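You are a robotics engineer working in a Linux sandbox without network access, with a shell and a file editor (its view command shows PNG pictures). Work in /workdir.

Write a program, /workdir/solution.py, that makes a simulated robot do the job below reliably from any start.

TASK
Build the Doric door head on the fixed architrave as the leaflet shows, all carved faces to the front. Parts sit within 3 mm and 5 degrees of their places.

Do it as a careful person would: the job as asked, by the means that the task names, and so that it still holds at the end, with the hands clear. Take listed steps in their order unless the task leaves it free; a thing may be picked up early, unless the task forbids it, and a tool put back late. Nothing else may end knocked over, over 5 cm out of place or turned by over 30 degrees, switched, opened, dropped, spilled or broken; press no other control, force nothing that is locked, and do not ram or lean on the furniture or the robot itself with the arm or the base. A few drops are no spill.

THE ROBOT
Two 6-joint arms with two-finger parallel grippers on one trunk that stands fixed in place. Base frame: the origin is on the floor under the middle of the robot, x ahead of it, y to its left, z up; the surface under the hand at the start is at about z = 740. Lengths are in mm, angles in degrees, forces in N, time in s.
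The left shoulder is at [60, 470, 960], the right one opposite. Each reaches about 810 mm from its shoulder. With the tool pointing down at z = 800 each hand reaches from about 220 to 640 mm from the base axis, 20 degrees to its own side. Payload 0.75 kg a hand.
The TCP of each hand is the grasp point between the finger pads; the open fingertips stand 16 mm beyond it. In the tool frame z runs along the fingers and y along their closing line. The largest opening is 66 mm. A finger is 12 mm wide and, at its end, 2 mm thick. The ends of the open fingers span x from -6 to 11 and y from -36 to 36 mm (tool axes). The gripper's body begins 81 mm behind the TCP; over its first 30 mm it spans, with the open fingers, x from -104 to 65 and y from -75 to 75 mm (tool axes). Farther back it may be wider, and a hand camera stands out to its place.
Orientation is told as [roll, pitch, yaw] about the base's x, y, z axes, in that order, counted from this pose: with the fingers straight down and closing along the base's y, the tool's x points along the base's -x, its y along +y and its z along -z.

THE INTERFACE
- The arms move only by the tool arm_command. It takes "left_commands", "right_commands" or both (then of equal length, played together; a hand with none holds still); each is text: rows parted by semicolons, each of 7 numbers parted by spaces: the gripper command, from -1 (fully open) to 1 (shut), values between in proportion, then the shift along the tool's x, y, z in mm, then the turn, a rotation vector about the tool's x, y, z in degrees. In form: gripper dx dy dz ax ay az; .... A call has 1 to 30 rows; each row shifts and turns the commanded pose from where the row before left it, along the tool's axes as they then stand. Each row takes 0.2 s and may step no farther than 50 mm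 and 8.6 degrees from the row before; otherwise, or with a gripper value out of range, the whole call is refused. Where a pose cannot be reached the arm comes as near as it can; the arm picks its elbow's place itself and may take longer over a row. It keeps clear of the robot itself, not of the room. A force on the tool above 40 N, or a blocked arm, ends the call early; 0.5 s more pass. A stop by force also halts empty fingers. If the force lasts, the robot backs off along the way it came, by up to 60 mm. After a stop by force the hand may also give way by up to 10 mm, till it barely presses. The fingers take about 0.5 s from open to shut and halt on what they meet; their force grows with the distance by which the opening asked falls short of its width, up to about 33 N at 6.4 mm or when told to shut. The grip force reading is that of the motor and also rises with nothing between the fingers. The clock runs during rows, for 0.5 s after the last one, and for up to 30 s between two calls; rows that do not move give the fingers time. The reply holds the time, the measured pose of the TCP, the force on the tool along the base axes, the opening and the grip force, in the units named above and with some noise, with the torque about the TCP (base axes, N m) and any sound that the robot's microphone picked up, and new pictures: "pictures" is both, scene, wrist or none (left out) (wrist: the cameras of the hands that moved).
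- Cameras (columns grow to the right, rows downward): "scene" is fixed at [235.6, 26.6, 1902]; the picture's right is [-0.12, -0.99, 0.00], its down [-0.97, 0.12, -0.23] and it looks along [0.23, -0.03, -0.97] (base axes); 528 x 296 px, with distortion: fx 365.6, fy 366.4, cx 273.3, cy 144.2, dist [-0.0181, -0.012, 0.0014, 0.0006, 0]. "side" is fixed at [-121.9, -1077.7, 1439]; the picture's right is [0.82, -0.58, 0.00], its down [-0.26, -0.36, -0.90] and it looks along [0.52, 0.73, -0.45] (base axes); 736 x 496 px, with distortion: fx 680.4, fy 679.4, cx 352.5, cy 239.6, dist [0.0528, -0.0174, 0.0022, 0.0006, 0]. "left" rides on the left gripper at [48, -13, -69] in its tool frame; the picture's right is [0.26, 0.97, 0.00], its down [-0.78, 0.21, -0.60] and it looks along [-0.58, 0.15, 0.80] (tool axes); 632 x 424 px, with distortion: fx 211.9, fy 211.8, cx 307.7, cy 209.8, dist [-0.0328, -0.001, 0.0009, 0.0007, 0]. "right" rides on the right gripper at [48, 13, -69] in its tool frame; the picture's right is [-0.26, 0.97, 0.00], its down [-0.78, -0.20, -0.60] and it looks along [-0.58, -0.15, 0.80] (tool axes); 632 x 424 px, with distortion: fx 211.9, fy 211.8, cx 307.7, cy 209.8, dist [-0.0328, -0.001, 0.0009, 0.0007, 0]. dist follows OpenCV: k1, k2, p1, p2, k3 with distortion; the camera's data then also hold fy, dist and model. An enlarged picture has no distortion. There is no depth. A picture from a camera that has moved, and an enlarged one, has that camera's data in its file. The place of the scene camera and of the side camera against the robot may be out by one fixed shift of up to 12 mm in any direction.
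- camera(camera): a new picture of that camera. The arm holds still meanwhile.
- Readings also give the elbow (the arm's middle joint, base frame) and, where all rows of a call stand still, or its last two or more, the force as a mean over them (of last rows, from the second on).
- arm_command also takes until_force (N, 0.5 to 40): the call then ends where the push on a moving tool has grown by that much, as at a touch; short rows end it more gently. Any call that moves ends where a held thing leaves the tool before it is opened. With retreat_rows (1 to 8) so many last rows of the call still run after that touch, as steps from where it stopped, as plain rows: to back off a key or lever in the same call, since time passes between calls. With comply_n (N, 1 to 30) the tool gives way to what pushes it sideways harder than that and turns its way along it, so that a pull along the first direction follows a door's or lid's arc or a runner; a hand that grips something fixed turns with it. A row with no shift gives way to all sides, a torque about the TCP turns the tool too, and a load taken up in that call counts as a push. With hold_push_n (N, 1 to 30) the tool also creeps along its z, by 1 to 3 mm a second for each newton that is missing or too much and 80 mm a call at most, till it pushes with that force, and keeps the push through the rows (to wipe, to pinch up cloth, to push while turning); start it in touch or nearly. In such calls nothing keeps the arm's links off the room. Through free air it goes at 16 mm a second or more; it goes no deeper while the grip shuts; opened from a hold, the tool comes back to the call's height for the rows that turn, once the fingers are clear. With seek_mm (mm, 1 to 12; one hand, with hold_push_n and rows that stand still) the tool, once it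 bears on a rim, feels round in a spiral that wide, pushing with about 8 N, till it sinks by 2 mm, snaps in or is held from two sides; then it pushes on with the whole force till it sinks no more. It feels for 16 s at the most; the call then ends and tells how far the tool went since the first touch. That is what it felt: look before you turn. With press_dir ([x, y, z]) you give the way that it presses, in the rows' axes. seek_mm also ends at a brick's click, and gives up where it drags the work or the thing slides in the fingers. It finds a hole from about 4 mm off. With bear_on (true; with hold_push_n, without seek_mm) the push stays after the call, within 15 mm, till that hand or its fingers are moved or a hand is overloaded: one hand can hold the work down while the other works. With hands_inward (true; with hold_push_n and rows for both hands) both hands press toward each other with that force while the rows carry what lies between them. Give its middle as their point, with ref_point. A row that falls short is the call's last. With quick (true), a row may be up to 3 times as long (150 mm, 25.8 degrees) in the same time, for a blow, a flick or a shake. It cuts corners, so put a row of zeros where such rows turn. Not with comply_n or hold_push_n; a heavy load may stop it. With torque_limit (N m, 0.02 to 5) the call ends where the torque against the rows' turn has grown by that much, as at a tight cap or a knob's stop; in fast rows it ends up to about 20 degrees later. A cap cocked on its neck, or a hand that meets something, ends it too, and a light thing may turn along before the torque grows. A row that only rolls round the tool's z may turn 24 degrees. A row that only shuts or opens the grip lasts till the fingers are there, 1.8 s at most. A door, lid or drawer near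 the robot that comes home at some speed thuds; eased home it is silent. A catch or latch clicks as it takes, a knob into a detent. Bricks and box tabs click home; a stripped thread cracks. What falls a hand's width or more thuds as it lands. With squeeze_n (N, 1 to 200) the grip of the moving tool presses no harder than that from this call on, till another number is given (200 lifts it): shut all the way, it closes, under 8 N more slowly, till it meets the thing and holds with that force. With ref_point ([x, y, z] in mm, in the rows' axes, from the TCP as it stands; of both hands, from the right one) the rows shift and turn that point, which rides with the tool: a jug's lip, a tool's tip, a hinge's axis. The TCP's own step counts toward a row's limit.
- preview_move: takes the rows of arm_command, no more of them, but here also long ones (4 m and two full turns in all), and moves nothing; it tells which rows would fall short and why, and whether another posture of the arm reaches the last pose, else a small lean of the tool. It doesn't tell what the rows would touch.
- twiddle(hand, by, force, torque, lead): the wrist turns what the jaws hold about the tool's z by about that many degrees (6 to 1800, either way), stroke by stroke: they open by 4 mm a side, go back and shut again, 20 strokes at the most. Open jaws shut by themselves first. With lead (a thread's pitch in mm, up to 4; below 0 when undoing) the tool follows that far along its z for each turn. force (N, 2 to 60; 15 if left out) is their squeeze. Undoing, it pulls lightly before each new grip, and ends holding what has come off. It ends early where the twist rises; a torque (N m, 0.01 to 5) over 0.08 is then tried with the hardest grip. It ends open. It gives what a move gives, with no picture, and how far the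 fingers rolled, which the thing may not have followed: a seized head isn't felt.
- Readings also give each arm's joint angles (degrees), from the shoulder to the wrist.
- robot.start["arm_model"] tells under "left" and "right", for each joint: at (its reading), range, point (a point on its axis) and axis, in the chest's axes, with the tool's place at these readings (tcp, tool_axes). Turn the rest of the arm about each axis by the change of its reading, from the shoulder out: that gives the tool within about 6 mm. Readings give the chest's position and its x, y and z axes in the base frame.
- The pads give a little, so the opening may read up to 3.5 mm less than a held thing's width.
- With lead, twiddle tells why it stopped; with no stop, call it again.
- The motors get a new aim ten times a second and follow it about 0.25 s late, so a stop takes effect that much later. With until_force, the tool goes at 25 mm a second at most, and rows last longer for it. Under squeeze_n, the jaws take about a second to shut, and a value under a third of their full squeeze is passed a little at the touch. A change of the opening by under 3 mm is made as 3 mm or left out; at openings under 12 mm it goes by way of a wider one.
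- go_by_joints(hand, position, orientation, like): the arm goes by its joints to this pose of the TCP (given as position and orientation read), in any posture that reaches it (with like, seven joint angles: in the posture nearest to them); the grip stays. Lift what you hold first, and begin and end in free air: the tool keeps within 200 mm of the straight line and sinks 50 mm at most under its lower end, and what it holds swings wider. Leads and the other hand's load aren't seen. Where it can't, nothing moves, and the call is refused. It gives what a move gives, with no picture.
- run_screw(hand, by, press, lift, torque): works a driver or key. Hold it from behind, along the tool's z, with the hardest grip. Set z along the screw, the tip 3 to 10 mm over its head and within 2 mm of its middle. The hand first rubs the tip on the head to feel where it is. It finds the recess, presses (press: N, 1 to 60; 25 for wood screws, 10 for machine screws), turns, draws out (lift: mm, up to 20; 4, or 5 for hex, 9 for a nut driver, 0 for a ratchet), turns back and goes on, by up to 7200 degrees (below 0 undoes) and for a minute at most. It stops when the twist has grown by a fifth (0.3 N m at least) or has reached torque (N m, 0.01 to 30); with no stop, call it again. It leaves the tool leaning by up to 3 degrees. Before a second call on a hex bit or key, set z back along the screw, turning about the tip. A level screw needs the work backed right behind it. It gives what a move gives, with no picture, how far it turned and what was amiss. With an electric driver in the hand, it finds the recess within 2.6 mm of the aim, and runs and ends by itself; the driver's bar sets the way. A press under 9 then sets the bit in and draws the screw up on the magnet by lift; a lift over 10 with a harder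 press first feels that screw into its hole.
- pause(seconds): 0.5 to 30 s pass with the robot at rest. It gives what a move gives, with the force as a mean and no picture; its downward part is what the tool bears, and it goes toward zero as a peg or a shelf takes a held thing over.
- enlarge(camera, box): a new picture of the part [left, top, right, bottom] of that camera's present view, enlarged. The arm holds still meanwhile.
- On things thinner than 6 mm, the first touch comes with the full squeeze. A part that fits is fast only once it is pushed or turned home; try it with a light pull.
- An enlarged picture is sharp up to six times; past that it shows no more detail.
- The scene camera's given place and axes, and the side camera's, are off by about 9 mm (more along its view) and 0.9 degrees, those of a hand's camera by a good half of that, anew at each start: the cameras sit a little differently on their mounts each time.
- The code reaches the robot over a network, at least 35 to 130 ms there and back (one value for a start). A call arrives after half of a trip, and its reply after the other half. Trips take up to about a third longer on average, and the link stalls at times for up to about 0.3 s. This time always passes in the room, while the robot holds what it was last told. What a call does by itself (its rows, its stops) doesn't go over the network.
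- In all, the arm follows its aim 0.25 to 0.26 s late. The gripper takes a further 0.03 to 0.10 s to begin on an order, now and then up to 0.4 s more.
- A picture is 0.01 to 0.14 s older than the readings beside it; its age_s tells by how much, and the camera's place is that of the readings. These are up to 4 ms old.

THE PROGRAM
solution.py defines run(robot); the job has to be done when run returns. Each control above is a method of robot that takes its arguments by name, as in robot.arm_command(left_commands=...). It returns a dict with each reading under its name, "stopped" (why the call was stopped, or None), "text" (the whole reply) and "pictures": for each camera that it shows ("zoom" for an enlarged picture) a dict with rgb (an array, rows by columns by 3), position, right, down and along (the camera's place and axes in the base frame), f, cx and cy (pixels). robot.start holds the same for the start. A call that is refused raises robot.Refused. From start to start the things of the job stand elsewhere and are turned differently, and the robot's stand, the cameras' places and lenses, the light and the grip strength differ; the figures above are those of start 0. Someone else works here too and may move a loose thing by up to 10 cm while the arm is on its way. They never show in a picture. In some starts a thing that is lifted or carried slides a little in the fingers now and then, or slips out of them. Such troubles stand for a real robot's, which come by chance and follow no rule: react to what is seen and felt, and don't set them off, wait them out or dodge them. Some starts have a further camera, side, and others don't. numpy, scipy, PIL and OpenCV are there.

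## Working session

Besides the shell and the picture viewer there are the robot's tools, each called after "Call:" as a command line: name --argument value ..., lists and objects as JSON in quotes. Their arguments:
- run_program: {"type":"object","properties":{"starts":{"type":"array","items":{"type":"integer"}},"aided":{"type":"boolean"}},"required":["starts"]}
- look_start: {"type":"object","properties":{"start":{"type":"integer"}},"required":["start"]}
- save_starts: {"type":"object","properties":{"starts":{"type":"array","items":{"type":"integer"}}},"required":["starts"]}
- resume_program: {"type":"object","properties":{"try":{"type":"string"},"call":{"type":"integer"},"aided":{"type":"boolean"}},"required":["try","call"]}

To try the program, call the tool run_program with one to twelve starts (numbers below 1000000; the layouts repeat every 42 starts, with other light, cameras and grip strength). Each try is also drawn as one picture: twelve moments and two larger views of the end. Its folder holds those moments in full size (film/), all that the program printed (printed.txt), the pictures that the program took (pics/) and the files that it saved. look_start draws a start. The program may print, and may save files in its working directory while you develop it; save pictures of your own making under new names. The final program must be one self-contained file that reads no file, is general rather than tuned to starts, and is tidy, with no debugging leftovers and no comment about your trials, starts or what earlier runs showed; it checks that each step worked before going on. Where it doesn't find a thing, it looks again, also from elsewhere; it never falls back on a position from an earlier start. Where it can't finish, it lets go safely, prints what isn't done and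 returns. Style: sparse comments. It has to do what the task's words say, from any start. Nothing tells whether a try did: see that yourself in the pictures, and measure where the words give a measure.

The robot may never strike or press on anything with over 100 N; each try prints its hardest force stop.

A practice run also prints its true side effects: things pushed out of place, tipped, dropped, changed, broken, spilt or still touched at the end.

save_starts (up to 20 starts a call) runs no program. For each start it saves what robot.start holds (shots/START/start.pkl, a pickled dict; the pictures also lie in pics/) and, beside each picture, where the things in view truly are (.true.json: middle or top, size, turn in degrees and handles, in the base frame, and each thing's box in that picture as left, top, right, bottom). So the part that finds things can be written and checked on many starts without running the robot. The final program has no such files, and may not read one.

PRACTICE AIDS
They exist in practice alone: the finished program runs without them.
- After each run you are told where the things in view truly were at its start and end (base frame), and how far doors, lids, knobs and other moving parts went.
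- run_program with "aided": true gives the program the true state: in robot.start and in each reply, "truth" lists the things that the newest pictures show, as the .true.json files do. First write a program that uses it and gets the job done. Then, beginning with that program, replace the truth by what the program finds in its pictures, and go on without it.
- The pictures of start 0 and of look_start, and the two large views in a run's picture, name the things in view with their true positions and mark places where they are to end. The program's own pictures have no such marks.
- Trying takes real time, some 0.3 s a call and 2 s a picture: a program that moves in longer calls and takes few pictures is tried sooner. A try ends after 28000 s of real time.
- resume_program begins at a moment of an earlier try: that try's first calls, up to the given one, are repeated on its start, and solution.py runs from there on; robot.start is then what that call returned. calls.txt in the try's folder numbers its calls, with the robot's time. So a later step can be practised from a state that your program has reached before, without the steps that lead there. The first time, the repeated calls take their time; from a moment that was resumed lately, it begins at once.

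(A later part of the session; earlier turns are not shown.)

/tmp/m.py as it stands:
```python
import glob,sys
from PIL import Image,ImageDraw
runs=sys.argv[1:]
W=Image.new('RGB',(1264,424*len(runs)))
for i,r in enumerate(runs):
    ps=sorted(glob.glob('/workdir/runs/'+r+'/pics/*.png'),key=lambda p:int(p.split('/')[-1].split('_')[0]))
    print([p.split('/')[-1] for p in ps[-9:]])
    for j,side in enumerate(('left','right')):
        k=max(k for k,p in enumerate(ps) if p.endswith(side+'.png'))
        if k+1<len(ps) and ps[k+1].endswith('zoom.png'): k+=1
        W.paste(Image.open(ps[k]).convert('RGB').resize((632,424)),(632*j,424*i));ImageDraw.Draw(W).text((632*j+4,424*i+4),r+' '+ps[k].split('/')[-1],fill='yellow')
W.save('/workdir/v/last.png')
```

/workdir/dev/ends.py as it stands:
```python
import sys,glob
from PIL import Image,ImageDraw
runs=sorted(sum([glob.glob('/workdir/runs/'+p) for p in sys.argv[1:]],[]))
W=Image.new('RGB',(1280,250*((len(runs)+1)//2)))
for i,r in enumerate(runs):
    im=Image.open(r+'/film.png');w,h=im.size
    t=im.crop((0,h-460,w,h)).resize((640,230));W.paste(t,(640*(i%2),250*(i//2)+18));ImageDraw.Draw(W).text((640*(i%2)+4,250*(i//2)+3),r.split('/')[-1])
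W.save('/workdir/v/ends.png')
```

View /workdir/v/ends.png

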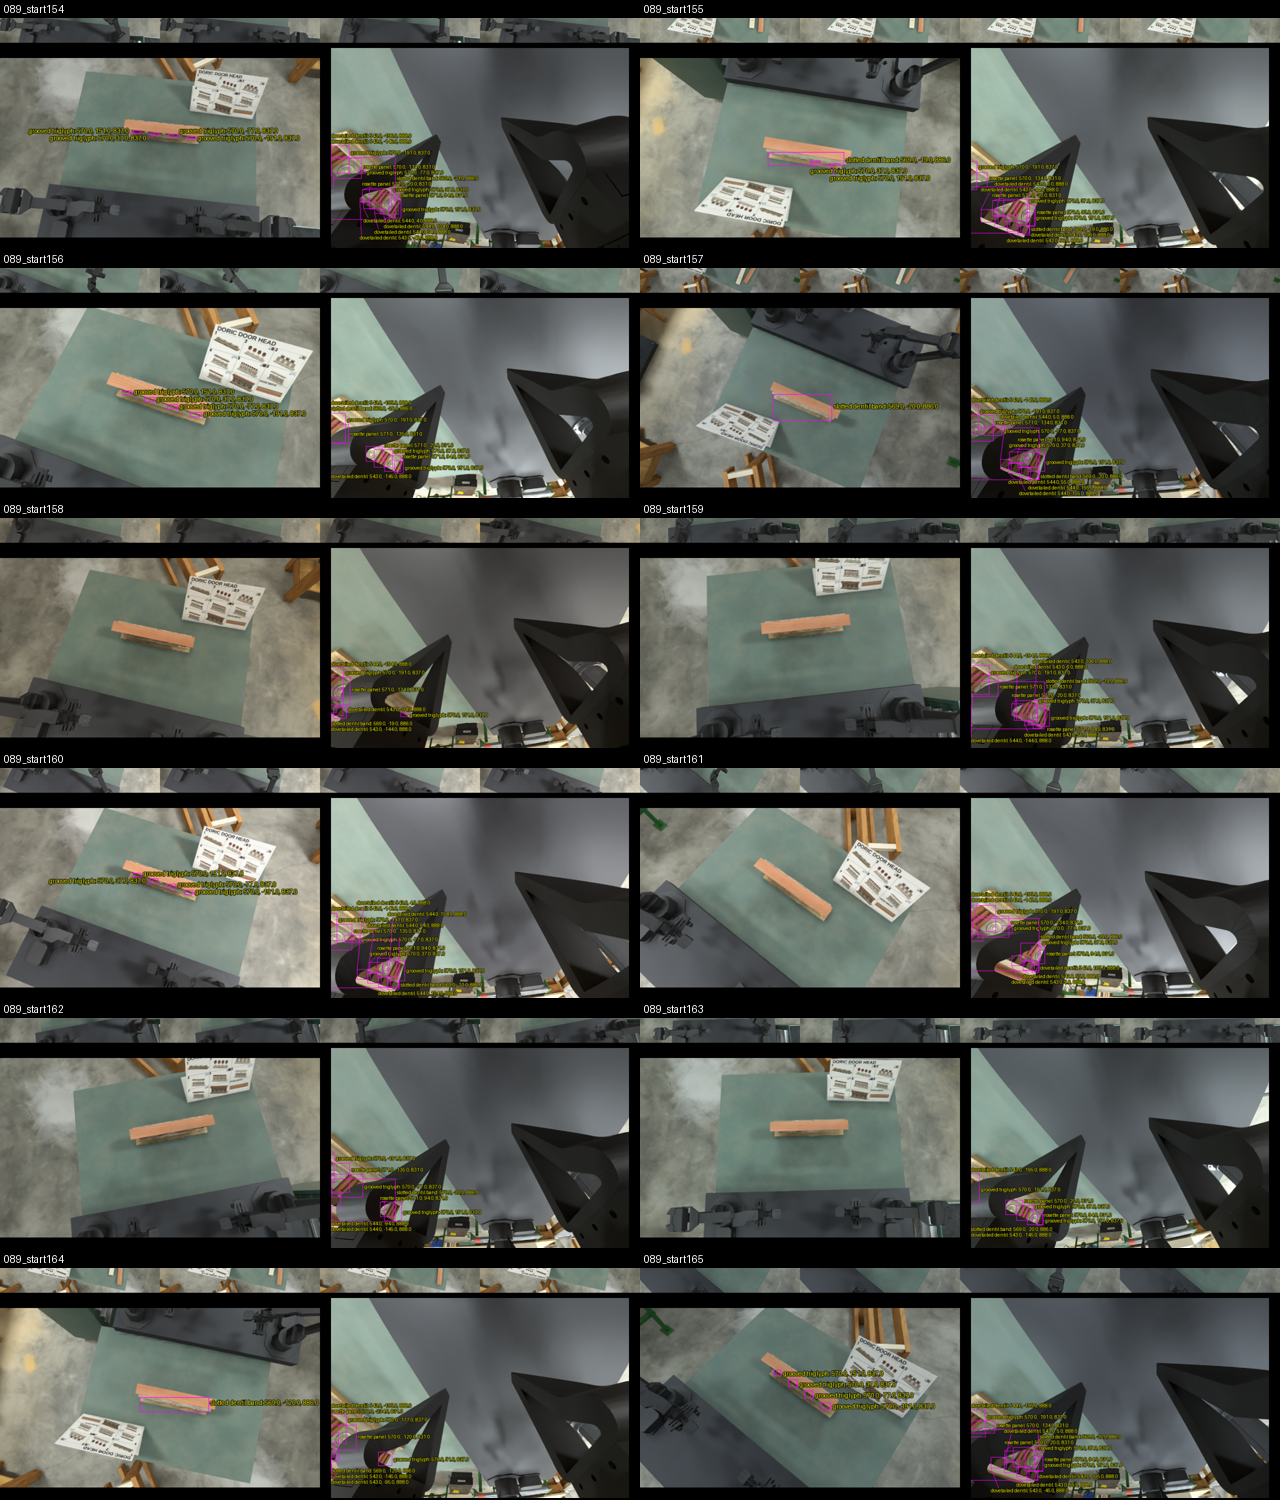

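Call:
run_program --starts '[143,145,147,150,151,152,166,167,168,169,170,171]'

```text
start 143: the program ran to its end; ended at 1367 s after 842 calls; force stops 0; side effects: none; picture: runs/090_start143/film.png
truly, at the start (base frame, mm): grooved triglyph middle [450.0, -318.0, 779.0], turned -102.0 degrees; grooved triglyph middle [363.0, -426.0, 779.0], turned -108.0 degrees; grooved triglyph middle [563.0, -319.0, 779.0], turned -83.0 degrees; grooved triglyph middle [550.0, -461.0, 779.0], turned -115.0 degrees; rosette panel middle [645.0, -230.0, 773.0], turned -118.0 degrees; rosette panel middle [634.0, -372.0, 773.0], turned -92.0 degrees; rosette panel middle [693.0, -393.0, 773.0], turned -100.0 degrees; slotted dentil band middle [731.0, 250.0, 762.0], turned -6.0 degrees; dovetailed dentil middle [335.0, 67.0, 751.0], turned -71.0 degrees; dovetailed dentil middle [493.0, 132.0, 751.0], turned -123.0 degrees; dovetailed dentil middle [501.0, 6.0, 751.0], turned -115.0 degrees; dovetailed dentil middle [402.0, -23.0, 751.0], turned -104.0 degrees; dovetailed dentil middle [512.0, -81.0, 751.0], turned -103.0 degrees; dovetailed dentil middle [427.0, -93.0, 751.0], turned -64.0 degrees; dovetailed dentil middle [511.0, -192.0, 751.0], turned -124.0 degrees; dovetailed dentil middle [376.0, -204.0, 751.0], turned -83.0 degrees
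truly, at the end (base frame, mm): grooved triglyph middle [570.0, -77.0, 837.0], turned -90.0 degrees; grooved triglyph middle [570.0, 37.0, 837.0], turned -90.0 degrees; grooved triglyph middle [570.0, 151.0, 837.0], turned -90.0 degrees; grooved triglyph middle [570.0, -191.0, 837.0], turned -90.0 degrees; rosette panel middle [570.0, -20.0, 831.0], turned -90.0 degrees; rosette panel middle [570.0, -134.0, 831.0], turned -90.0 degrees; rosette panel middle [570.0, 94.0, 831.0], turned -90.0 degrees; slotted dentil band middle [569.0, -21.0, 886.0], turned -90.0 degrees; dovetailed dentil middle [543.0, 154.0, 888.0], turned -90.0 degrees; dovetailed dentil middle [543.0, 104.0, 888.0], turned -90.0 degrees; dovetailed dentil middle [543.0, 54.0, 888.0], turned -90.0 degrees; dovetailed dentil middle [543.0, -96.0, 888.0], turned -90.0 degrees; dovetailed dentil middle [543.0, -46.0, 888.0], turned -90.0 degrees; dovetailed dentil middle [543.0, -146.0, 888.0], turned -90.0 degrees; dovetailed dentil middle [543.0, 4.0, 888.0], turned -90.0 degrees; dovetailed dentil middle [543.0, -196.0, 888.0], turned -90.0 degrees
Setback: a move was stopped: stopped in row 5 (right hand): the held thing left the tool; the commanded pose is now the measured one
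Setback: a move was stopped: stopped in row 6 (left hand): the held thing left the tool; the commanded pose is now the measured one
Setback: a move was stopped: stopped in row 6 (right hand): the held thing left the tool; the commanded pose is now the measured one
The door head is built.

start 145: the program ran to its end; ended at 1193 s after 758 calls; force stops 0; side effects: none; picture: runs/090_start145/film.png
truly, at the start (base frame, mm): grooved triglyph middle [377.0, -287.0, 779.0], turned -74.0 degrees; grooved triglyph middle [440.0, -320.0, 779.0], turned -92.0 degrees; grooved triglyph middle [556.0, -327.0, 779.0], turned -128.0 degrees; grooved triglyph middle [585.0, -434.0, 779.0], turned -80.0 degrees; rosette panel middle [627.0, -264.0, 773.0], turned -85.0 degrees; rosette panel middle [654.0, -433.0, 773.0], turned -98.0 degrees; rosette panel middle [700.0, -264.0, 773.0], turned -46.0 degrees; slotted dentil band middle [598.0, 250.0, 762.0], turned -2.0 degrees; dovetailed dentil middle [388.0, 180.0, 751.0], turned -107.0 degrees; dovetailed dentil middle [362.0, 60.0, 751.0], turned -68.0 degrees; dovetailed dentil middle [400.0, -30.0, 751.0], turned -89.0 degrees; dovetailed dentil middle [464.0, 86.0, 751.0], turned -93.0 degrees; dovetailed dentil middle [453.0, -22.0, 751.0], turned -63.0 degrees; dovetailed dentil middle [472.0, -82.0, 751.0], turned -55.0 degrees; dovetailed dentil middle [389.0, -178.0, 751.0], turned -125.0 degrees; dovetailed dentil middle [507.0, -222.0, 751.0], turned -116.0 degrees
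truly, at the end (base frame, mm): grooved triglyph middle [570.0, 151.0, 837.0], turned -90.0 degrees; grooved triglyph middle [570.0, -191.0, 837.0], turned -90.0 degrees; grooved triglyph middle [570.0, 37.0, 837.0], turned -90.0 degrees; grooved triglyph middle [570.0, -77.0, 837.0], turned -90.0 degrees; rosette panel middle [571.0, -134.0, 831.0], turned -90.0 degrees; rosette panel middle [571.0, -20.0, 831.0], turned -90.0 degrees; rosette panel middle [571.0, 94.0, 831.0], turned -90.0 degrees; slotted dentil band middle [569.0, -19.0, 886.0], turned -90.0 degrees; dovetailed dentil middle [544.0, 156.0, 888.0], turned -90.0 degrees; dovetailed dentil middle [544.0, 106.0, 888.0], turned -90.0 degrees; dovetailed dentil middle [544.0, 6.0, 888.0], turned -91.0 degrees; dovetailed dentil middle [544.0, 56.0, 888.0], turned -90.0 degrees; dovetailed dentil middle [543.0, -194.0, 888.0], turned -90.0 degrees; dovetailed dentil middle [543.0, -94.0, 888.0], turned -90.0 degrees; dovetailed dentil middle [543.0, -144.0, 888.0], turned -90.0 degrees; dovetailed dentil middle [544.0, -44.0, 888.0], turned -90.0 degrees
Setback: a move was stopped: stopped in row 6 (right hand): the held thing left the tool; the commanded pose is now the measured one
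The door head is built.

start 147: the program ran to its end; ended at 1312 s after 855 calls; force stops 0; side effects: none; picture: runs/090_start147/film.png
truly, at the start (base frame, mm): grooved triglyph middle [365.0, -257.0, 779.0], turned -124.0 degrees; grooved triglyph middle [462.0, -471.0, 779.0], turned -127.0 degrees; grooved triglyph middle [522.0, -336.0, 779.0], turned -99.0 degrees; grooved triglyph middle [680.0, -371.0, 779.0], turned -113.0 degrees; rosette panel middle [602.0, -305.0, 773.0], turned -86.0 degrees; rosette panel middle [610.0, -457.0, 773.0], turned -94.0 degrees; rosette panel middle [692.0, -262.0, 773.0], turned -58.0 degrees; slotted dentil band middle [649.0, 257.0, 762.0], turned -3.0 degrees; dovetailed dentil middle [406.0, 110.0, 751.0], turned -87.0 degrees; dovetailed dentil middle [479.0, 185.0, 751.0], turned -63.0 degrees; dovetailed dentil middle [489.0, 79.0, 751.0], turned -100.0 degrees; dovetailed dentil middle [507.0, 28.0, 751.0], turned -82.0 degrees; dovetailed dentil middle [425.0, -52.0, 751.0], turned -74.0 degrees; dovetailed dentil middle [477.0, -106.0, 751.0], turned -57.0 degrees; dovetailed dentil middle [504.0, -49.0, 751.0], turned -124.0 degrees; dovetailed dentil middle [409.0, -189.0, 751.0], turned -73.0 degrees
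truly, at the end (base frame, mm): grooved triglyph middle [570.0, 37.0, 837.0], turned -90.0 degrees; grooved triglyph middle [570.0, -191.0, 837.0], turned -90.0 degrees; grooved triglyph middle [570.0, 151.0, 837.0], turned -90.0 degrees; grooved triglyph middle [570.0, -77.0, 837.0], turned -90.0 degrees; rosette panel middle [570.0, -134.0, 831.0], turned -90.0 degrees; rosette panel middle [570.0, -20.0, 831.0], turned -90.0 degrees; rosette panel middle [570.0, 94.0, 831.0], turned -90.0 degrees; slotted dentil band middle [569.0, -19.0, 886.0], turned -90.0 degrees; dovetailed dentil middle [543.0, 56.0, 888.0], turned -90.0 degrees; dovetailed dentil middle [543.0, 156.0, 888.0], turned -90.0 degrees; dovetailed dentil middle [543.0, 106.0, 888.0], turned -90.0 degrees; dovetailed dentil middle [543.0, -44.0, 888.0], turned -90.0 degrees; dovetailed dentil middle [543.0, -194.0, 888.0], turned -90.0 degrees; dovetailed dentil middle [543.0, -94.0, 888.0], turned -90.0 degrees; dovetailed dentil middle [543.0, 6.0, 888.0], turned -90.0 degrees; dovetailed dentil middle [543.0, -144.0, 888.0], turned -90.0 degrees
Setback: a move was stopped: stopped in row 7 (left hand): the held thing left the tool; the commanded pose is now the measured one
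Setback: a move was stopped: stopped in row 8 (left hand): the held thing left the tool; the commanded pose is now the measured one
Setback: a move was stopped: stopped in row 7 (left hand): the held thing left the tool; the commanded pose is now the measured one
The door head is built.

start 150: the program ran to its end; ended at 1221 s after 752 calls; force stops 0; side effects: none; picture: runs/090_start150/film.png
truly, at the start (base frame, mm): grooved triglyph middle [363.0, -238.0, 779.0], turned -97.0 degrees; grooved triglyph middle [373.0, -377.0, 779.0], turned -112.0 degrees; grooved triglyph middle [487.0, -301.0, 779.0], turned -79.0 degrees; grooved triglyph middle [507.0, -425.0, 779.0], turned -93.0 degrees; rosette panel middle [634.0, -296.0, 773.0], turned -94.0 degrees; rosette panel middle [631.0, -416.0, 773.0], turned -101.0 degrees; rosette panel middle [693.0, -312.0, 773.0], turned -79.0 degrees; slotted dentil band middle [767.0, 237.0, 762.0], turned -2.0 degrees; dovetailed dentil middle [426.0, 211.0, 751.0], turned -115.0 degrees; dovetailed dentil middle [344.0, 21.0, 751.0], turned -125.0 degrees; dovetailed dentil middle [461.0, 134.0, 751.0], turned -83.0 degrees; dovetailed dentil middle [427.0, 16.0, 751.0], turned -106.0 degrees; dovetailed dentil middle [488.0, 54.0, 751.0], turned -72.0 degrees; dovetailed dentil middle [483.0, -80.0, 751.0], turned -85.0 degrees; dovetailed dentil middle [396.0, -40.0, 751.0], turned -135.0 degrees; dovetailed dentil middle [444.0, -183.0, 751.0], turned -67.0 degrees
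truly, at the end (base frame, mm): grooved triglyph middle [570.0, -77.0, 837.0], turned -90.0 degrees; grooved triglyph middle [570.0, 37.0, 837.0], turned -90.0 degrees; grooved triglyph middle [570.0, -191.0, 837.0], turned -90.0 degrees; grooved triglyph middle [570.0, 151.0, 837.0], turned -90.0 degrees; rosette panel middle [571.0, -134.0, 831.0], turned -90.0 degrees; rosette panel middle [570.0, -20.0, 831.0], turned -90.0 degrees; rosette panel middle [570.0, 95.0, 831.0], turned -90.0 degrees; slotted dentil band middle [569.0, -19.0, 887.0], turned -90.0 degrees; dovetailed dentil middle [543.0, 156.0, 888.0], turned -90.0 degrees; dovetailed dentil middle [543.0, 106.0, 888.0], turned -90.0 degrees; dovetailed dentil middle [542.0, 56.0, 888.0], turned -90.0 degrees; dovetailed dentil middle [543.0, 6.0, 888.0], turned -90.0 degrees; dovetailed dentil middle [543.0, -44.0, 888.0], turned -90.0 degrees; dovetailed dentil middle [543.0, -94.0, 888.0], turned -90.0 degrees; dovetailed dentil middle [543.0, -194.0, 888.0], turned -90.0 degrees; dovetailed dentil middle [543.0, -144.0, 888.0], turned -90.0 degrees
The door head is built.

start 151: the program ran to its end; ended at 1200 s after 727 calls; force stops 0; side effects: none; picture: runs/090_start151/film.png
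truly, at the start (base frame, mm): grooved triglyph middle [353.0, -392.0, 779.0], turned -123.0 degrees; grooved triglyph middle [348.0, -516.0, 779.0], turned -93.0 degrees; grooved triglyph middle [579.0, -409.0, 779.0], turned -57.0 degrees; grooved triglyph middle [504.0, -493.0, 779.0], turned -44.0 degrees; rosette panel middle [694.0, -324.0, 773.0], turned -105.0 degrees; rosette panel middle [622.0, -565.0, 773.0], turned -111.0 degrees; rosette panel middle [693.0, -460.0, 773.0], turned -122.0 degrees; slotted dentil band middle [633.0, 167.0, 762.0], turned 4.0 degrees; dovetailed dentil middle [453.0, 96.0, 751.0], turned -60.0 degrees; dovetailed dentil middle [477.0, 16.0, 751.0], turned -103.0 degrees; dovetailed dentil middle [386.0, -72.0, 751.0], turned -101.0 degrees; dovetailed dentil middle [455.0, -96.0, 751.0], turned -111.0 degrees; dovetailed dentil middle [465.0, -153.0, 751.0], turned -78.0 degrees; dovetailed dentil middle [409.0, -197.0, 751.0], turned -82.0 degrees; dovetailed dentil middle [408.0, -255.0, 751.0], turned -108.0 degrees; dovetailed dentil middle [477.0, -303.0, 751.0], turned -65.0 degrees
truly, at the end (base frame, mm): grooved triglyph middle [570.0, -177.0, 837.0], turned -90.0 degrees; grooved triglyph middle [570.0, 51.0, 837.0], turned -90.0 degrees; grooved triglyph middle [570.0, -291.0, 837.0], turned -90.0 degrees; grooved triglyph middle [570.0, -63.0, 837.0], turned -90.0 degrees; rosette panel middle [571.0, -6.0, 831.0], turned -90.0 degrees; rosette panel middle [571.0, -120.0, 831.0], turned -90.0 degrees; rosette panel middle [571.0, -234.0, 831.0], turned -90.0 degrees; slotted dentil band middle [570.0, -120.0, 886.0], turned -90.0 degrees; dovetailed dentil middle [544.0, -45.0, 888.0], turned -90.0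 degrees; dovetailed dentil middle [544.0, 55.0, 888.0], turned -90.0 degrees; dovetailed dentil middle [544.0, 5.0, 888.0], turned -90.0 degrees; dovetailed dentil middle [544.0, -195.0, 888.0], turned -90.0 degrees; dovetailed dentil middle [544.0, -95.0, 888.0], turned -90.0 degrees; dovetailed dentil middle [544.0, -245.0, 888.0], turned -90.0 degrees; dovetailed dentil middle [544.0, -295.0, 888.0], turned -90.0 degrees; dovetailed dentil middle [544.0, -145.0, 888.0], turned -90.0 degrees
The door head is built.

start 152: the program ran to its end; ended at 1119 s after 720 calls; force stops 0; side effects: none; picture: runs/090_start152/film.png
truly, at the start (base frame, mm): grooved triglyph middle [399.0, -277.0, 779.0], turned -75.0 degrees; grooved triglyph middle [413.0, -355.0, 779.0], turned -126.0 degrees; grooved triglyph middle [549.0, -306.0, 779.0], turned -102.0 degrees; grooved triglyph middle [499.0, -455.0, 779.0], turned -109.0 degrees; rosette panel middle [662.0, -255.0, 773.0], turned -68.0 degrees; rosette panel middle [626.0, -469.0, 773.0], turned -84.0 degrees; rosette panel middle [690.0, -370.0, 773.0], turned -61.0 degrees; slotted dentil band middle [707.0, 234.0, 762.0], turned 0.0 degrees; dovetailed dentil middle [456.0, 201.0, 751.0], turned -106.0 degrees; dovetailed dentil middle [406.0, 117.0, 751.0], turned -90.0 degrees; dovetailed dentil middle [416.0, 67.0, 751.0], turned -121.0 degrees; dovetailed dentil middle [404.0, 5.0, 751.0], turned -59.0 degrees; dovetailed dentil middle [475.0, -5.0, 751.0], turned -122.0 degrees; dovetailed dentil middle [445.0, -92.0, 751.0], turned -70.0 degrees; dovetailed dentil middle [411.0, -144.0, 751.0], turned -64.0 degrees; dovetailed dentil middle [457.0, -196.0, 751.0], turned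 -104.0 degrees
truly, at the end (base frame, mm): grooved triglyph middle [570.0, 151.0, 837.0], turned -90.0 degrees; grooved triglyph middle [570.0, -191.0, 837.0], turned -90.0 degrees; grooved triglyph middle [570.0, -77.0, 837.0], turned -90.0 degrees; grooved triglyph middle [570.0, 37.0, 837.0], turned -90.0 degrees; rosette panel middle [570.0, -134.0, 831.0], turned -90.0 degrees; rosette panel middle [570.0, -20.0, 831.0], turned -90.0 degrees; rosette panel middle [570.0, 94.0, 831.0], turned -90.0 degrees; slotted dentil band middle [569.0, -19.0, 886.0], turned -90.0 degrees; dovetailed dentil middle [543.0, 156.0, 888.0], turned -90.0 degrees; dovetailed dentil middle [543.0, 6.0, 888.0], turned -90.0 degrees; dovetailed dentil middle [543.0, 106.0, 888.0], turned -90.0 degrees; dovetailed dentil middle [543.0, -94.0, 888.0], turned -90.0 degrees; dovetailed dentil middle [543.0, 56.0, 888.0], turned -90.0 degrees; dovetailed dentil middle [543.0, -144.0, 888.0], turned -90.0 degrees; dovetailed dentil middle [543.0, -194.0, 888.0], turned -90.0 degrees; dovetailed dentil middle [543.0, -44.0, 888.0], turned -90.0 degrees
Setback: a part has been moved
The door head is built.

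start 166: the program ran to its end; ended at 1294 s after 836 calls; force stops 0; side effects: none; picture: runs/090_start166/film.png
truly, at the start (base frame, mm): grooved triglyph middle [462.0, -298.0, 779.0], turned -116.0 degrees; grooved triglyph middle [476.0, -414.0, 779.0], turned -93.0 degrees; grooved triglyph middle [552.0, -335.0, 779.0], turned -89.0 degrees; grooved triglyph middle [567.0, -464.0, 779.0], turned -72.0 degrees; rosette panel middle [696.0, -253.0, 773.0], turned -112.0 degrees; rosette panel middle [635.0, -392.0, 773.0], turned -99.0 degrees; rosette panel middle [609.0, -289.0, 773.0], turned -89.0 degrees; slotted dentil band middle [614.0, 268.0, 762.0], turned 0.0 degrees; dovetailed dentil middle [347.0, 62.0, 751.0], turned -81.0 degrees; dovetailed dentil middle [371.0, 11.0, 751.0], turned -78.0 degrees; dovetailed dentil middle [509.0, 61.0, 751.0], turned -107.0 degrees; dovetailed dentil middle [513.0, -82.0, 751.0], turned -62.0 degrees; dovetailed dentil middle [470.0, -13.0, 751.0], turned -79.0 degrees; dovetailed dentil middle [452.0, -81.0, 751.0], turned -60.0 degrees; dovetailed dentil middle [372.0, -50.0, 751.0], turned -136.0 degrees; dovetailed dentil middle [382.0, -109.0, 751.0], turned -105.0 degrees
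truly, at the end (base frame, mm): grooved triglyph middle [570.0, -77.0, 837.0], turned -90.0 degrees; grooved triglyph middle [570.0, 151.0, 837.0], turned -90.0 degrees; grooved triglyph middle [570.0, -191.0, 837.0], turned -90.0 degrees; grooved triglyph middle [570.0, 37.0, 837.0], turned -90.0 degrees; rosette panel middle [570.0, 94.0, 831.0], turned -90.0 degrees; rosette panel middle [570.0, -21.0, 831.0], turned -90.0 degrees; rosette panel middle [570.0, -135.0, 831.0], turned -90.0 degrees; slotted dentil band middle [568.0, -21.0, 886.0], turned -90.0 degrees; dovetailed dentil middle [543.0, 104.0, 888.0], turned -90.0 degrees; dovetailed dentil middle [543.0, -46.0, 888.0], turned -90.0 degrees; dovetailed dentil middle [542.0, 54.0, 888.0], turned -90.0 degrees; dovetailed dentil middle [543.0, 4.0, 888.0], turned -90.0 degrees; dovetailed dentil middle [543.0, -96.0, 888.0], turned -90.0 degrees; dovetailed dentil middle [543.0, -196.0, 888.0], turned -90.0 degrees; dovetailed dentil middle [543.0, 154.0, 888.0], turned -90.0 degrees; dovetailed dentil middle [543.0, -146.0, 888.0], turned -90.0 degrees
Setback: there is no way for the right hand
Setback: a move was stopped: stopped in row 6 (right hand): the held thing left the tool; the commanded pose is now the measured one
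Setback: a move was stopped: stopped in row 7 (right hand): the held thing left the tool; the commanded pose is now the measured one
The door head is built.

start 167: the program ran to its end; ended at 1171 s after 765 calls; force stops 0; side effects: none; picture: runs/090_start167/film.png
truly, at the start (base frame, mm): grooved triglyph middle [440.0, -347.0, 779.0], turned -89.0 degrees; grooved triglyph middle [375.0, -376.0, 779.0], turned -91.0 degrees; grooved triglyph middle [573.0, -286.0, 779.0], turned -105.0 degrees; grooved triglyph middle [525.0, -394.0, 779.0], turned -109.0 degrees; rosette panel middle [710.0, -261.0, 773.0], turned -82.0 degrees; rosette panel middle [636.0, -378.0, 773.0], turned -80.0 degrees; rosette panel middle [695.0, -373.0, 773.0], turned -87.0 degrees; slotted dentil band middle [712.0, 236.0, 762.0], turned -7.0 degrees; dovetailed dentil middle [405.0, 168.0, 751.0], turned -103.0 degrees; dovetailed dentil middle [511.0, 15.0, 751.0], turned -115.0 degrees; dovetailed dentil middle [485.0, 155.0, 751.0], turned -72.0 degrees; dovetailed dentil middle [411.0, 15.0, 751.0], turned -55.0 degrees; dovetailed dentil middle [453.0, 83.0, 751.0], turned -131.0 degrees; dovetailed dentil middle [439.0, -50.0, 751.0], turned -107.0 degrees; dovetailed dentil middle [497.0, -142.0, 751.0], turned -114.0 degrees; dovetailed dentil middle [477.0, -242.0, 751.0], turned -126.0 degrees
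truly, at the end (base frame, mm): grooved triglyph middle [570.0, 151.0, 837.0], turned -90.0 degrees; grooved triglyph middle [570.0, 37.0, 837.0], turned -90.0 degrees; grooved triglyph middle [570.0, -77.0, 837.0], turned -90.0 degrees; grooved triglyph middle [570.0, -191.0, 837.0], turned -90.0 degrees; rosette panel middle [570.0, 94.0, 831.0], turned -90.0 degrees; rosette panel middle [571.0, -20.0, 831.0], turned -90.0 degrees; rosette panel middle [570.0, -134.0, 831.0], turned -90.0 degrees; slotted dentil band middle [569.0, -20.0, 886.0], turned -90.0 degrees; dovetailed dentil middle [543.0, 155.0, 888.0], turned -90.0 degrees; dovetailed dentil middle [543.0, 55.0, 888.0], turned -90.0 degrees; dovetailed dentil middle [543.0, 5.0, 888.0], turned -90.0 degrees; dovetailed dentil middle [543.0, -145.0, 888.0], turned -90.0 degrees; dovetailed dentil middle [543.0, 105.0, 888.0], turned -90.0 degrees; dovetailed dentil middle [543.0, -195.0, 888.0], turned -90.0 degrees; dovetailed dentil middle [543.0, -45.0, 888.0], turned -90.0 degrees; dovetailed dentil middle [543.0, -95.0, 888.0], turned -90.0 degrees
The door head is built.

start 168: the program ran to its end; ended at 1220 s after 789 calls; force stops 0; side effects: none; picture: runs/090_start168/film.png
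truly, at the start (base frame, mm): grooved triglyph middle [380.0, -336.0, 779.0], turned -71.0 degrees; grooved triglyph middle [420.0, -445.0, 779.0], turned -90.0 degrees; grooved triglyph middle [492.0, -330.0, 779.0], turned -100.0 degrees; grooved triglyph middle [573.0, -412.0, 779.0], turned -114.0 degrees; rosette panel middle [695.0, -222.0, 773.0], turned -124.0 degrees; rosette panel middle [640.0, -318.0, 773.0], turned -115.0 degrees; rosette panel middle [682.0, -431.0, 773.0], turned -105.0 degrees; slotted dentil band middle [557.0, 266.0, 762.0], turned -1.0 degrees; dovetailed dentil middle [486.0, 187.0, 751.0], turned -120.0 degrees; dovetailed dentil middle [398.0, 104.0, 751.0], turned -102.0 degrees; dovetailed dentil middle [502.0, 135.0, 751.0], turned -88.0 degrees; dovetailed dentil middle [513.0, 39.0, 751.0], turned -90.0 degrees; dovetailed dentil middle [414.0, 43.0, 751.0], turned -108.0 degrees; dovetailed dentil middle [412.0, -102.0, 751.0], turned -102.0 degrees; dovetailed dentil middle [446.0, -162.0, 751.0], turned -74.0 degrees; dovetailed dentil middle [372.0, -209.0, 751.0], turned -67.0 degrees
truly, at the end (base frame, mm): grooved triglyph middle [570.0, 37.0, 837.0], turned -90.0 degrees; grooved triglyph middle [570.0, 151.0, 837.0], turned -90.0 degrees; grooved triglyph middle [570.0, -191.0, 837.0], turned -90.0 degrees; grooved triglyph middle [570.0, -77.0, 837.0], turned -90.0 degrees; rosette panel middle [571.0, -20.0, 831.0], turned -90.0 degrees; rosette panel middle [571.0, -134.0, 831.0], turned -90.0 degrees; rosette panel middle [570.0, 94.0, 831.0], turned -90.0 degrees; slotted dentil band middle [569.0, -19.0, 886.0], turned -90.0 degrees; dovetailed dentil middle [543.0, -44.0, 888.0], turned -90.0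 degrees; dovetailed dentil middle [543.0, 156.0, 888.0], turned -90.0 degrees; dovetailed dentil middle [543.0, 56.0, 888.0], turned -90.0 degrees; dovetailed dentil middle [543.0, 6.0, 888.0], turned -90.0 degrees; dovetailed dentil middle [543.0, 106.0, 888.0], turned -90.0 degrees; dovetailed dentil middle [543.0, -94.0, 888.0], turned -90.0 degrees; dovetailed dentil middle [543.0, -144.0, 888.0], turned -90.0 degrees; dovetailed dentil middle [543.0, -194.0, 888.0], turned -90.0 degrees
Setback: the triglyph is not where it was
The door head is built.

start 169: the program ran to its end; ended at 1298 s after 817 calls; force stops 0; side effects: none; picture: runs/090_start169/film.png
truly, at the start (base frame, mm): grooved triglyph middle [406.0, -343.0, 779.0], turned -90.0 degrees; grooved triglyph middle [424.0, -435.0, 779.0], turned -100.0 degrees; grooved triglyph middle [499.0, -303.0, 779.0], turned -105.0 degrees; grooved triglyph middle [558.0, -408.0, 779.0], turned -108.0 degrees; rosette panel middle [677.0, -221.0, 773.0], turned -110.0 degrees; rosette panel middle [640.0, -450.0, 773.0], turned -103.0 degrees; rosette panel middle [687.0, -329.0, 773.0], turned -70.0 degrees; slotted dentil band middle [703.0, 250.0, 762.0], turned 1.0 degrees; dovetailed dentil middle [385.0, 85.0, 751.0], turned -56.0 degrees; dovetailed dentil middle [379.0, 13.0, 751.0], turned -97.0 degrees; dovetailed dentil middle [452.0, 131.0, 751.0], turned -78.0 degrees; dovetailed dentil middle [505.0, 100.0, 751.0], turned -76.0 degrees; dovetailed dentil middle [475.0, 17.0, 751.0], turned -96.0 degrees; dovetailed dentil middle [393.0, -91.0, 751.0], turned -50.0 degrees; dovetailed dentil middle [475.0, -165.0, 751.0], turned -116.0 degrees; dovetailed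 dentil middle [579.0, -271.0, 751.0], turned -56.0 degrees
truly, at the end (base frame, mm): grooved triglyph middle [570.0, 37.0, 837.0], turned -90.0 degrees; grooved triglyph middle [570.0, 151.0, 837.0], turned -90.0 degrees; grooved triglyph middle [570.0, -77.0, 837.0], turned -90.0 degrees; grooved triglyph middle [570.0, -191.0, 837.0], turned -90.0 degrees; rosette panel middle [571.0, -133.0, 831.0], turned -90.0 degrees; rosette panel middle [570.0, -20.0, 831.0], turned -90.0 degrees; rosette panel middle [570.0, 94.0, 831.0], turned -90.0 degrees; slotted dentil band middle [569.0, -19.0, 886.0], turned -90.0 degrees; dovetailed dentil middle [543.0, -44.0, 888.0], turned -90.0 degrees; dovetailed dentil middle [543.0, 56.0, 888.0], turned -90.0 degrees; dovetailed dentil middle [543.0, 156.0, 888.0], turned -90.0 degrees; dovetailed dentil middle [543.0, 6.0, 888.0], turned -90.0 degrees; dovetailed dentil middle [543.0, 106.0, 888.0], turned -90.0 degrees; dovetailed dentil middle [543.0, -194.0, 888.0], turned -90.0 degrees; dovetailed dentil middle [543.0, -94.0, 888.0], turned -90.0 degrees; dovetailed dentil middle [543.0, -144.0, 888.0], turned -90.0 degrees
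Setback: a move was stopped: stopped in row 6 (right hand): the held thing left the tool; the commanded pose is now the measured one
Setback: the triglyph is not where it was
The door head is built.

start 170: the program ran to its end; ended at 1202 s after 738 calls; force stops 0; side effects: none; picture: runs/090_start170/film.png
truly, at the start (base frame, mm): grooved triglyph middle [333.0, -329.0, 779.0], turned -104.0 degrees; grooved triglyph middle [352.0, -435.0, 779.0], turned -135.0 degrees; grooved triglyph middle [480.0, -410.0, 779.0], turned -90.0 degrees; grooved triglyph middle [560.0, -448.0, 779.0], turned -118.0 degrees; rosette panel middle [651.0, -304.0, 773.0], turned -74.0 degrees; rosette panel middle [641.0, -504.0, 773.0], turned -101.0 degrees; rosette panel middle [705.0, -433.0, 773.0], turned -102.0 degrees; slotted dentil band middle [633.0, 167.0, 762.0], turned -1.0 degrees; dovetailed dentil middle [360.0, 70.0, 751.0], turned -84.0 degrees; dovetailed dentil middle [379.0, -29.0, 751.0], turned -103.0 degrees; dovetailed dentil middle [390.0, -87.0, 751.0], turned -72.0 degrees; dovetailed dentil middle [478.0, -97.0, 751.0], turned -84.0 degrees; dovetailed dentil middle [505.0, -144.0, 751.0], turned -79.0 degrees; dovetailed dentil middle [487.0, -217.0, 751.0], turned -97.0 degrees; dovetailed dentil middle [383.0, -238.0, 751.0], turned -76.0 degrees; dovetailed dentil middle [567.0, -373.0, 751.0], turned -61.0 degrees
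truly, at the end (base frame, mm): grooved triglyph middle [570.0, 51.0, 837.0], turned -90.0 degrees; grooved triglyph middle [570.0, -291.0, 837.0], turned -90.0 degrees; grooved triglyph middle [570.0, -177.0, 837.0], turned -90.0 degrees; grooved triglyph middle [570.0, -63.0, 837.0], turned -90.0 degrees; rosette panel middle [570.0, -234.0, 831.0], turned -90.0 degrees; rosette panel middle [570.0, -120.0, 831.0], turned -90.0 degrees; rosette panel middle [570.0, -6.0, 831.0], turned -90.0 degrees; slotted dentil band middle [568.0, -120.0, 886.0], turned -90.0 degrees; dovetailed dentil middle [543.0, 55.0, 888.0], turned -90.0 degrees; dovetailed dentil middle [543.0, 5.0, 888.0], turned -90.0 degrees; dovetailed dentil middle [543.0, -295.0, 888.0], turned -90.0 degrees; dovetailed dentil middle [543.0, -145.0, 888.0], turned -90.0 degrees; dovetailed dentil middle [543.0, -45.0, 888.0], turned -90.0 degrees; dovetailed dentil middle [543.0, -95.0, 888.0], turned -90.0 degrees; dovetailed dentil middle [543.0, -195.0, 888.0], turned -90.0 degrees; dovetailed dentil middle [543.0, -245.0, 888.0], turned -90.0 degrees
Setback: a move was stopped: stopped in row 7 (left hand): the held thing left the tool; the commanded pose is now the measured one
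Setback: a move was stopped: stopped in row 4 (left hand): the held thing left the tool; the commanded pose is now the measured one
The door head is built.

start 171: the program ran to its end; ended at 1272 s after 815 calls; force stops 0; side effects: none; picture: runs/090_start171/film.png
truly, at the start (base frame, mm): grooved triglyph middle [448.0, -325.0, 779.0], turned -95.0 degrees; grooved triglyph middle [333.0, -416.0, 779.0], turned -134.0 degrees; grooved triglyph middle [512.0, -306.0, 779.0], turned -96.0 degrees; grooved triglyph middle [446.0, -451.0, 779.0], turned -72.0 degrees; rosette panel middle [628.0, -286.0, 773.0], turned -94.0 degrees; rosette panel middle [634.0, -461.0, 773.0], turned -57.0 degrees; rosette panel middle [699.0, -338.0, 773.0], turned -102.0 degrees; slotted dentil band middle [715.0, 215.0, 762.0], turned -14.0 degrees; dovetailed dentil middle [508.0, 103.0, 751.0], turned -77.0 degrees; dovetailed dentil middle [388.0, 3.0, 751.0], turned -94.0 degrees; dovetailed dentil middle [460.0, 106.0, 751.0], turned -101.0 degrees; dovetailed dentil middle [457.0, 26.0, 751.0], turned -117.0 degrees; dovetailed dentil middle [470.0, -44.0, 751.0], turned -101.0 degrees; dovetailed dentil middle [413.0, -104.0, 751.0], turned -81.0 degrees; dovetailed dentil middle [344.0, -91.0, 751.0], turned -116.0 degrees; dovetailed dentil middle [570.0, -268.0, 751.0], turned -120.0 degrees
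truly, at the end (base frame, mm): grooved triglyph middle [570.0, -191.0, 837.0], turned -90.0 degrees; grooved triglyph middle [570.0, -77.0, 837.0], turned -90.0 degrees; grooved triglyph middle [570.0, 151.0, 837.0], turned -90.0 degrees; grooved triglyph middle [570.0, 37.0, 837.0], turned -90.0 degrees; rosette panel middle [570.0, -20.0, 831.0], turned -90.0 degrees; rosette panel middle [570.0, 94.0, 831.0], turned -90.0 degrees; rosette panel middle [571.0, -134.0, 831.0], turned -90.0 degrees; slotted dentil band middle [569.0, -19.0, 886.0], turned -90.0 degrees; dovetailed dentil middle [543.0, 56.0, 888.0], turned -90.0 degrees; dovetailed dentil middle [543.0, -194.0, 888.0], turned -90.0 degrees; dovetailed dentil middle [543.0, 156.0, 888.0], turned -90.0 degrees; dovetailed dentil middle [543.0, 106.0, 888.0], turned -90.0 degrees; dovetailed dentil middle [543.0, -94.0, 888.0], turned -90.0 degrees; dovetailed dentil middle [543.0, -44.0, 888.0], turned -90.0 degrees; dovetailed dentil middle [543.0, -144.0, 888.0], turned -90.0 degrees; dovetailed dentil middle [543.0, 6.0, 888.0], turned -90.0 degrees
Setback: a move was stopped: stopped in row 5 (right hand): the held thing left the tool; the commanded pose is now the measured one
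The door head is built.
```

```bash
cd /workdir; cmp solution.py v/solution_089.py && echo same; python dev/ends.py '090_*' 2>&1 | tail -5; python dev/top.py '090_*' 2>&1 | tail -30; echo; for d in runs/089_* runs/090_*; do echo "$d slips=$(grep -cE 'left the tool|slipped out' $d/printed.txt) other=$(grep Setback $d/printed.txt | grep -vcE 'left the tool|slipped out')"; done
```

```text
same
090_start143 | l 0.50 cor -0.3 -0.3 -0.4 (0.6, 0.1°) cro +0.4 +0.3 +0.0 (0.5, 0.1°) | r 0.56 cor -0.0 -0.2 +0.1 (0.2, 0.0°) cro +0.4 -0.6 +0.7 (1.0, 0.1°)
090_start145 | l 0.54 cor +1.2 +0.3 -0.1 (1.3, 0.2°) cro +1.6 +0.7 +0.8 (2.0, 0.2°) | r 0.49 cor -0.1 +0.0 -0.1 (0.2, 0.0°) cro +1.6 -1.1 +0.4 (2.0, 0.1°)
090_start147 | l 0.60 cor +0.0 +0.4 +0.2 (0.4, 0.0°) cro +0.2 +1.1 +0.2 (1.1, 0.1°) | r 0.46 cor -0.3 -0.0 +0.2 (0.3, 0.1°) cro +0.5 +0.4 -0.3 (0.7, 0.3°)
090_start150 | l 0.58 cor +0.0 +0.5 +0.4 (0.7, 0.0°) cro +0.1 +1.0 +0.2 (1.1, 0.2°) | r 0.50 cor +0.5 +0.3 -0.3 (0.6, 0.1°) cro +1.1 -0.5 +0.9 (1.5, 0.1°)
090_start151 | l 0.42 cor -0.1 +0.3 -0.6 (0.6, 0.0°) cro +0.5 -2.6 -1.5 (3.1, 0.2°) | r 0.41 cor -2.7 +1.6 +0.9 (3.2, 0.4°) cro +0.7 +0.9 +0.0 (1.1, 0.3°)
090_start152 | l 0.47 cor +0.2 +0.3 -0.1 (0.4, 0.0°) cro +0.4 +1.2 +0.6 (1.4, 0.2°) | r 0.52 cor +0.1 +0.3 -0.2 (0.4, 0.0°) cro +0.9 +0.0 +0.4 (1.0, 0.2°)
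090_start166 | l 0.58 cor -0.0 -0.2 +0.1 (0.2, 0.0°) cro +0.4 -0.7 -0.5 (0.9, 0.4°) | r 0.60 cor +0.3 -0.3 +0.1 (0.5, 0.1°) cro +0.9 -1.4 +0.7 (1.8, 0.2°)
090_start167 | l 0.59 cor +0.2 +0.2 -0.1 (0.3, 0.0°) cro +0.5 +0.7 +0.5 (0.9, 0.1°) | r 0.52 cor -0.4 -0.0 -0.1 (0.4, 0.1°) cro +0.6 -0.8 -0.3 (1.1, 0.1°)
090_start168 | l 0.59 cor +0.5 +0.4 +0.1 (0.6, 0.1°) cro +0.5 +1.0 +0.1 (1.1, 0.2°) | r 0.52 cor +0.4 +0.4 -0.2 (0.6, 0.1°) cro +1.7 -0.5 +1.3 (2.2, 0.2°)
090_start169 | l 0.56 cor -0.4 +0.7 +0.5 (1.0, 0.1°) cro +0.2 +1.3 +0.4 (1.4, 0.2°) | r 0.49 cor -0.1 +0.2 -0.2 (0.3, 0.0°) cro +0.7 -0.3 +0.7 (1.0, 0.2°)
090_start170 | l 0.58 cor -0.1 +0.3 -0.2 (0.4, 0.0°) cro +0.8 +0.3 -0.2 (0.9, 0.2°) | r 0.51 cor +0.1 +0.2 +0.1 (0.3, 0.0°) cro +0.5 -0.5 -0.0 (0.7, 0.1°)
090_start171 | l 0.57 cor -0.6 +0.2 -0.2 (0.6, 0.1°) cro -2.0 +0.3 -0.5 (2.1, 0.7°) | r 0.46 cor -1.2 +1.3 +0.7 (1.9, 0.2°) cro +0.8 +1.2 -0.1 (1.5, 0.2°)

runs/089_start154 slips=0 other=0
runs/089_start155 slips=0 other=0
runs/089_start156 slips=0 other=0
runs/089_start157 slips=0 other=1
runs/089_start158 slips=1 other=0
runs/089_start159 slips=1 other=0
runs/089_start160 slips=0 other=1
runs/089_start161 slips=0 other=0
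runs/089_start162 slips=1 other=0
runs/089_start163 slips=4 other=1
runs/089_start164 slips=0 other=1
runs/089_start165 slips=0 other=0
runs/090_start143 slips=3 other=0
runs/090_start145 slips=1 other=0
runs/090_start147 slips=3 other=0
runs/090_start150 slips=0 other=0
runs/090_start151 slips=0 other=0
runs/090_start152 slips=0 other=1
runs/090_start166 slips=2 other=1
runs/090_start167 slips=0 other=0
runs/090_start168 slips=0 other=1
runs/090_start169 slips=1 other=1
runs/090_start170 slips=2 other=0
runs/090_start171 slips=1 other=0
```

```bash
cd /workdir; python /tmp/m.py 090_start151 090_start171; ls runs/090_start151/film; ls runs/090_start151/pics | sort -n | tail -30 | tr '\n' ' '
```

```text
['750_zoom.png', '751_right.png', '752_zoom.png', '756_left.png', '757_right.png', '761_left.png', '762_zoom.png', '766_right.png', '767_zoom.png']
['837_zoom.png', '838_right.png', '839_zoom.png', '843_left.png', '844_right.png', '848_left.png', '849_zoom.png', '853_right.png', '854_zoom.png']
00_0s.png
01_64s.png
02_128s.png
03_197s.png
04_290s.png
05_420s.png
06_591s.png
07_672s.png
08_807s.png
09_933s.png
10_1061s.png
11_1200s.png
738_zoom.json 738_zoom.png 744_left.json 744_left.png 745_zoom.json 745_zoom.png 746_right.json 746_right.png 747_zoom.json 747_zoom.png 749_left.json 749_left.png 750_zoom.json 750_zoom.png 751_right.json 751_right.png 752_zoom.json 752_zoom.png 756_left.json 756_left.png 757_right.json 757_right.png 761_left.json 761_left.png 762_zoom.json 762_zoom.png 766_right.json 766_right.png 767_zoom.json 767_zoom.png 
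```

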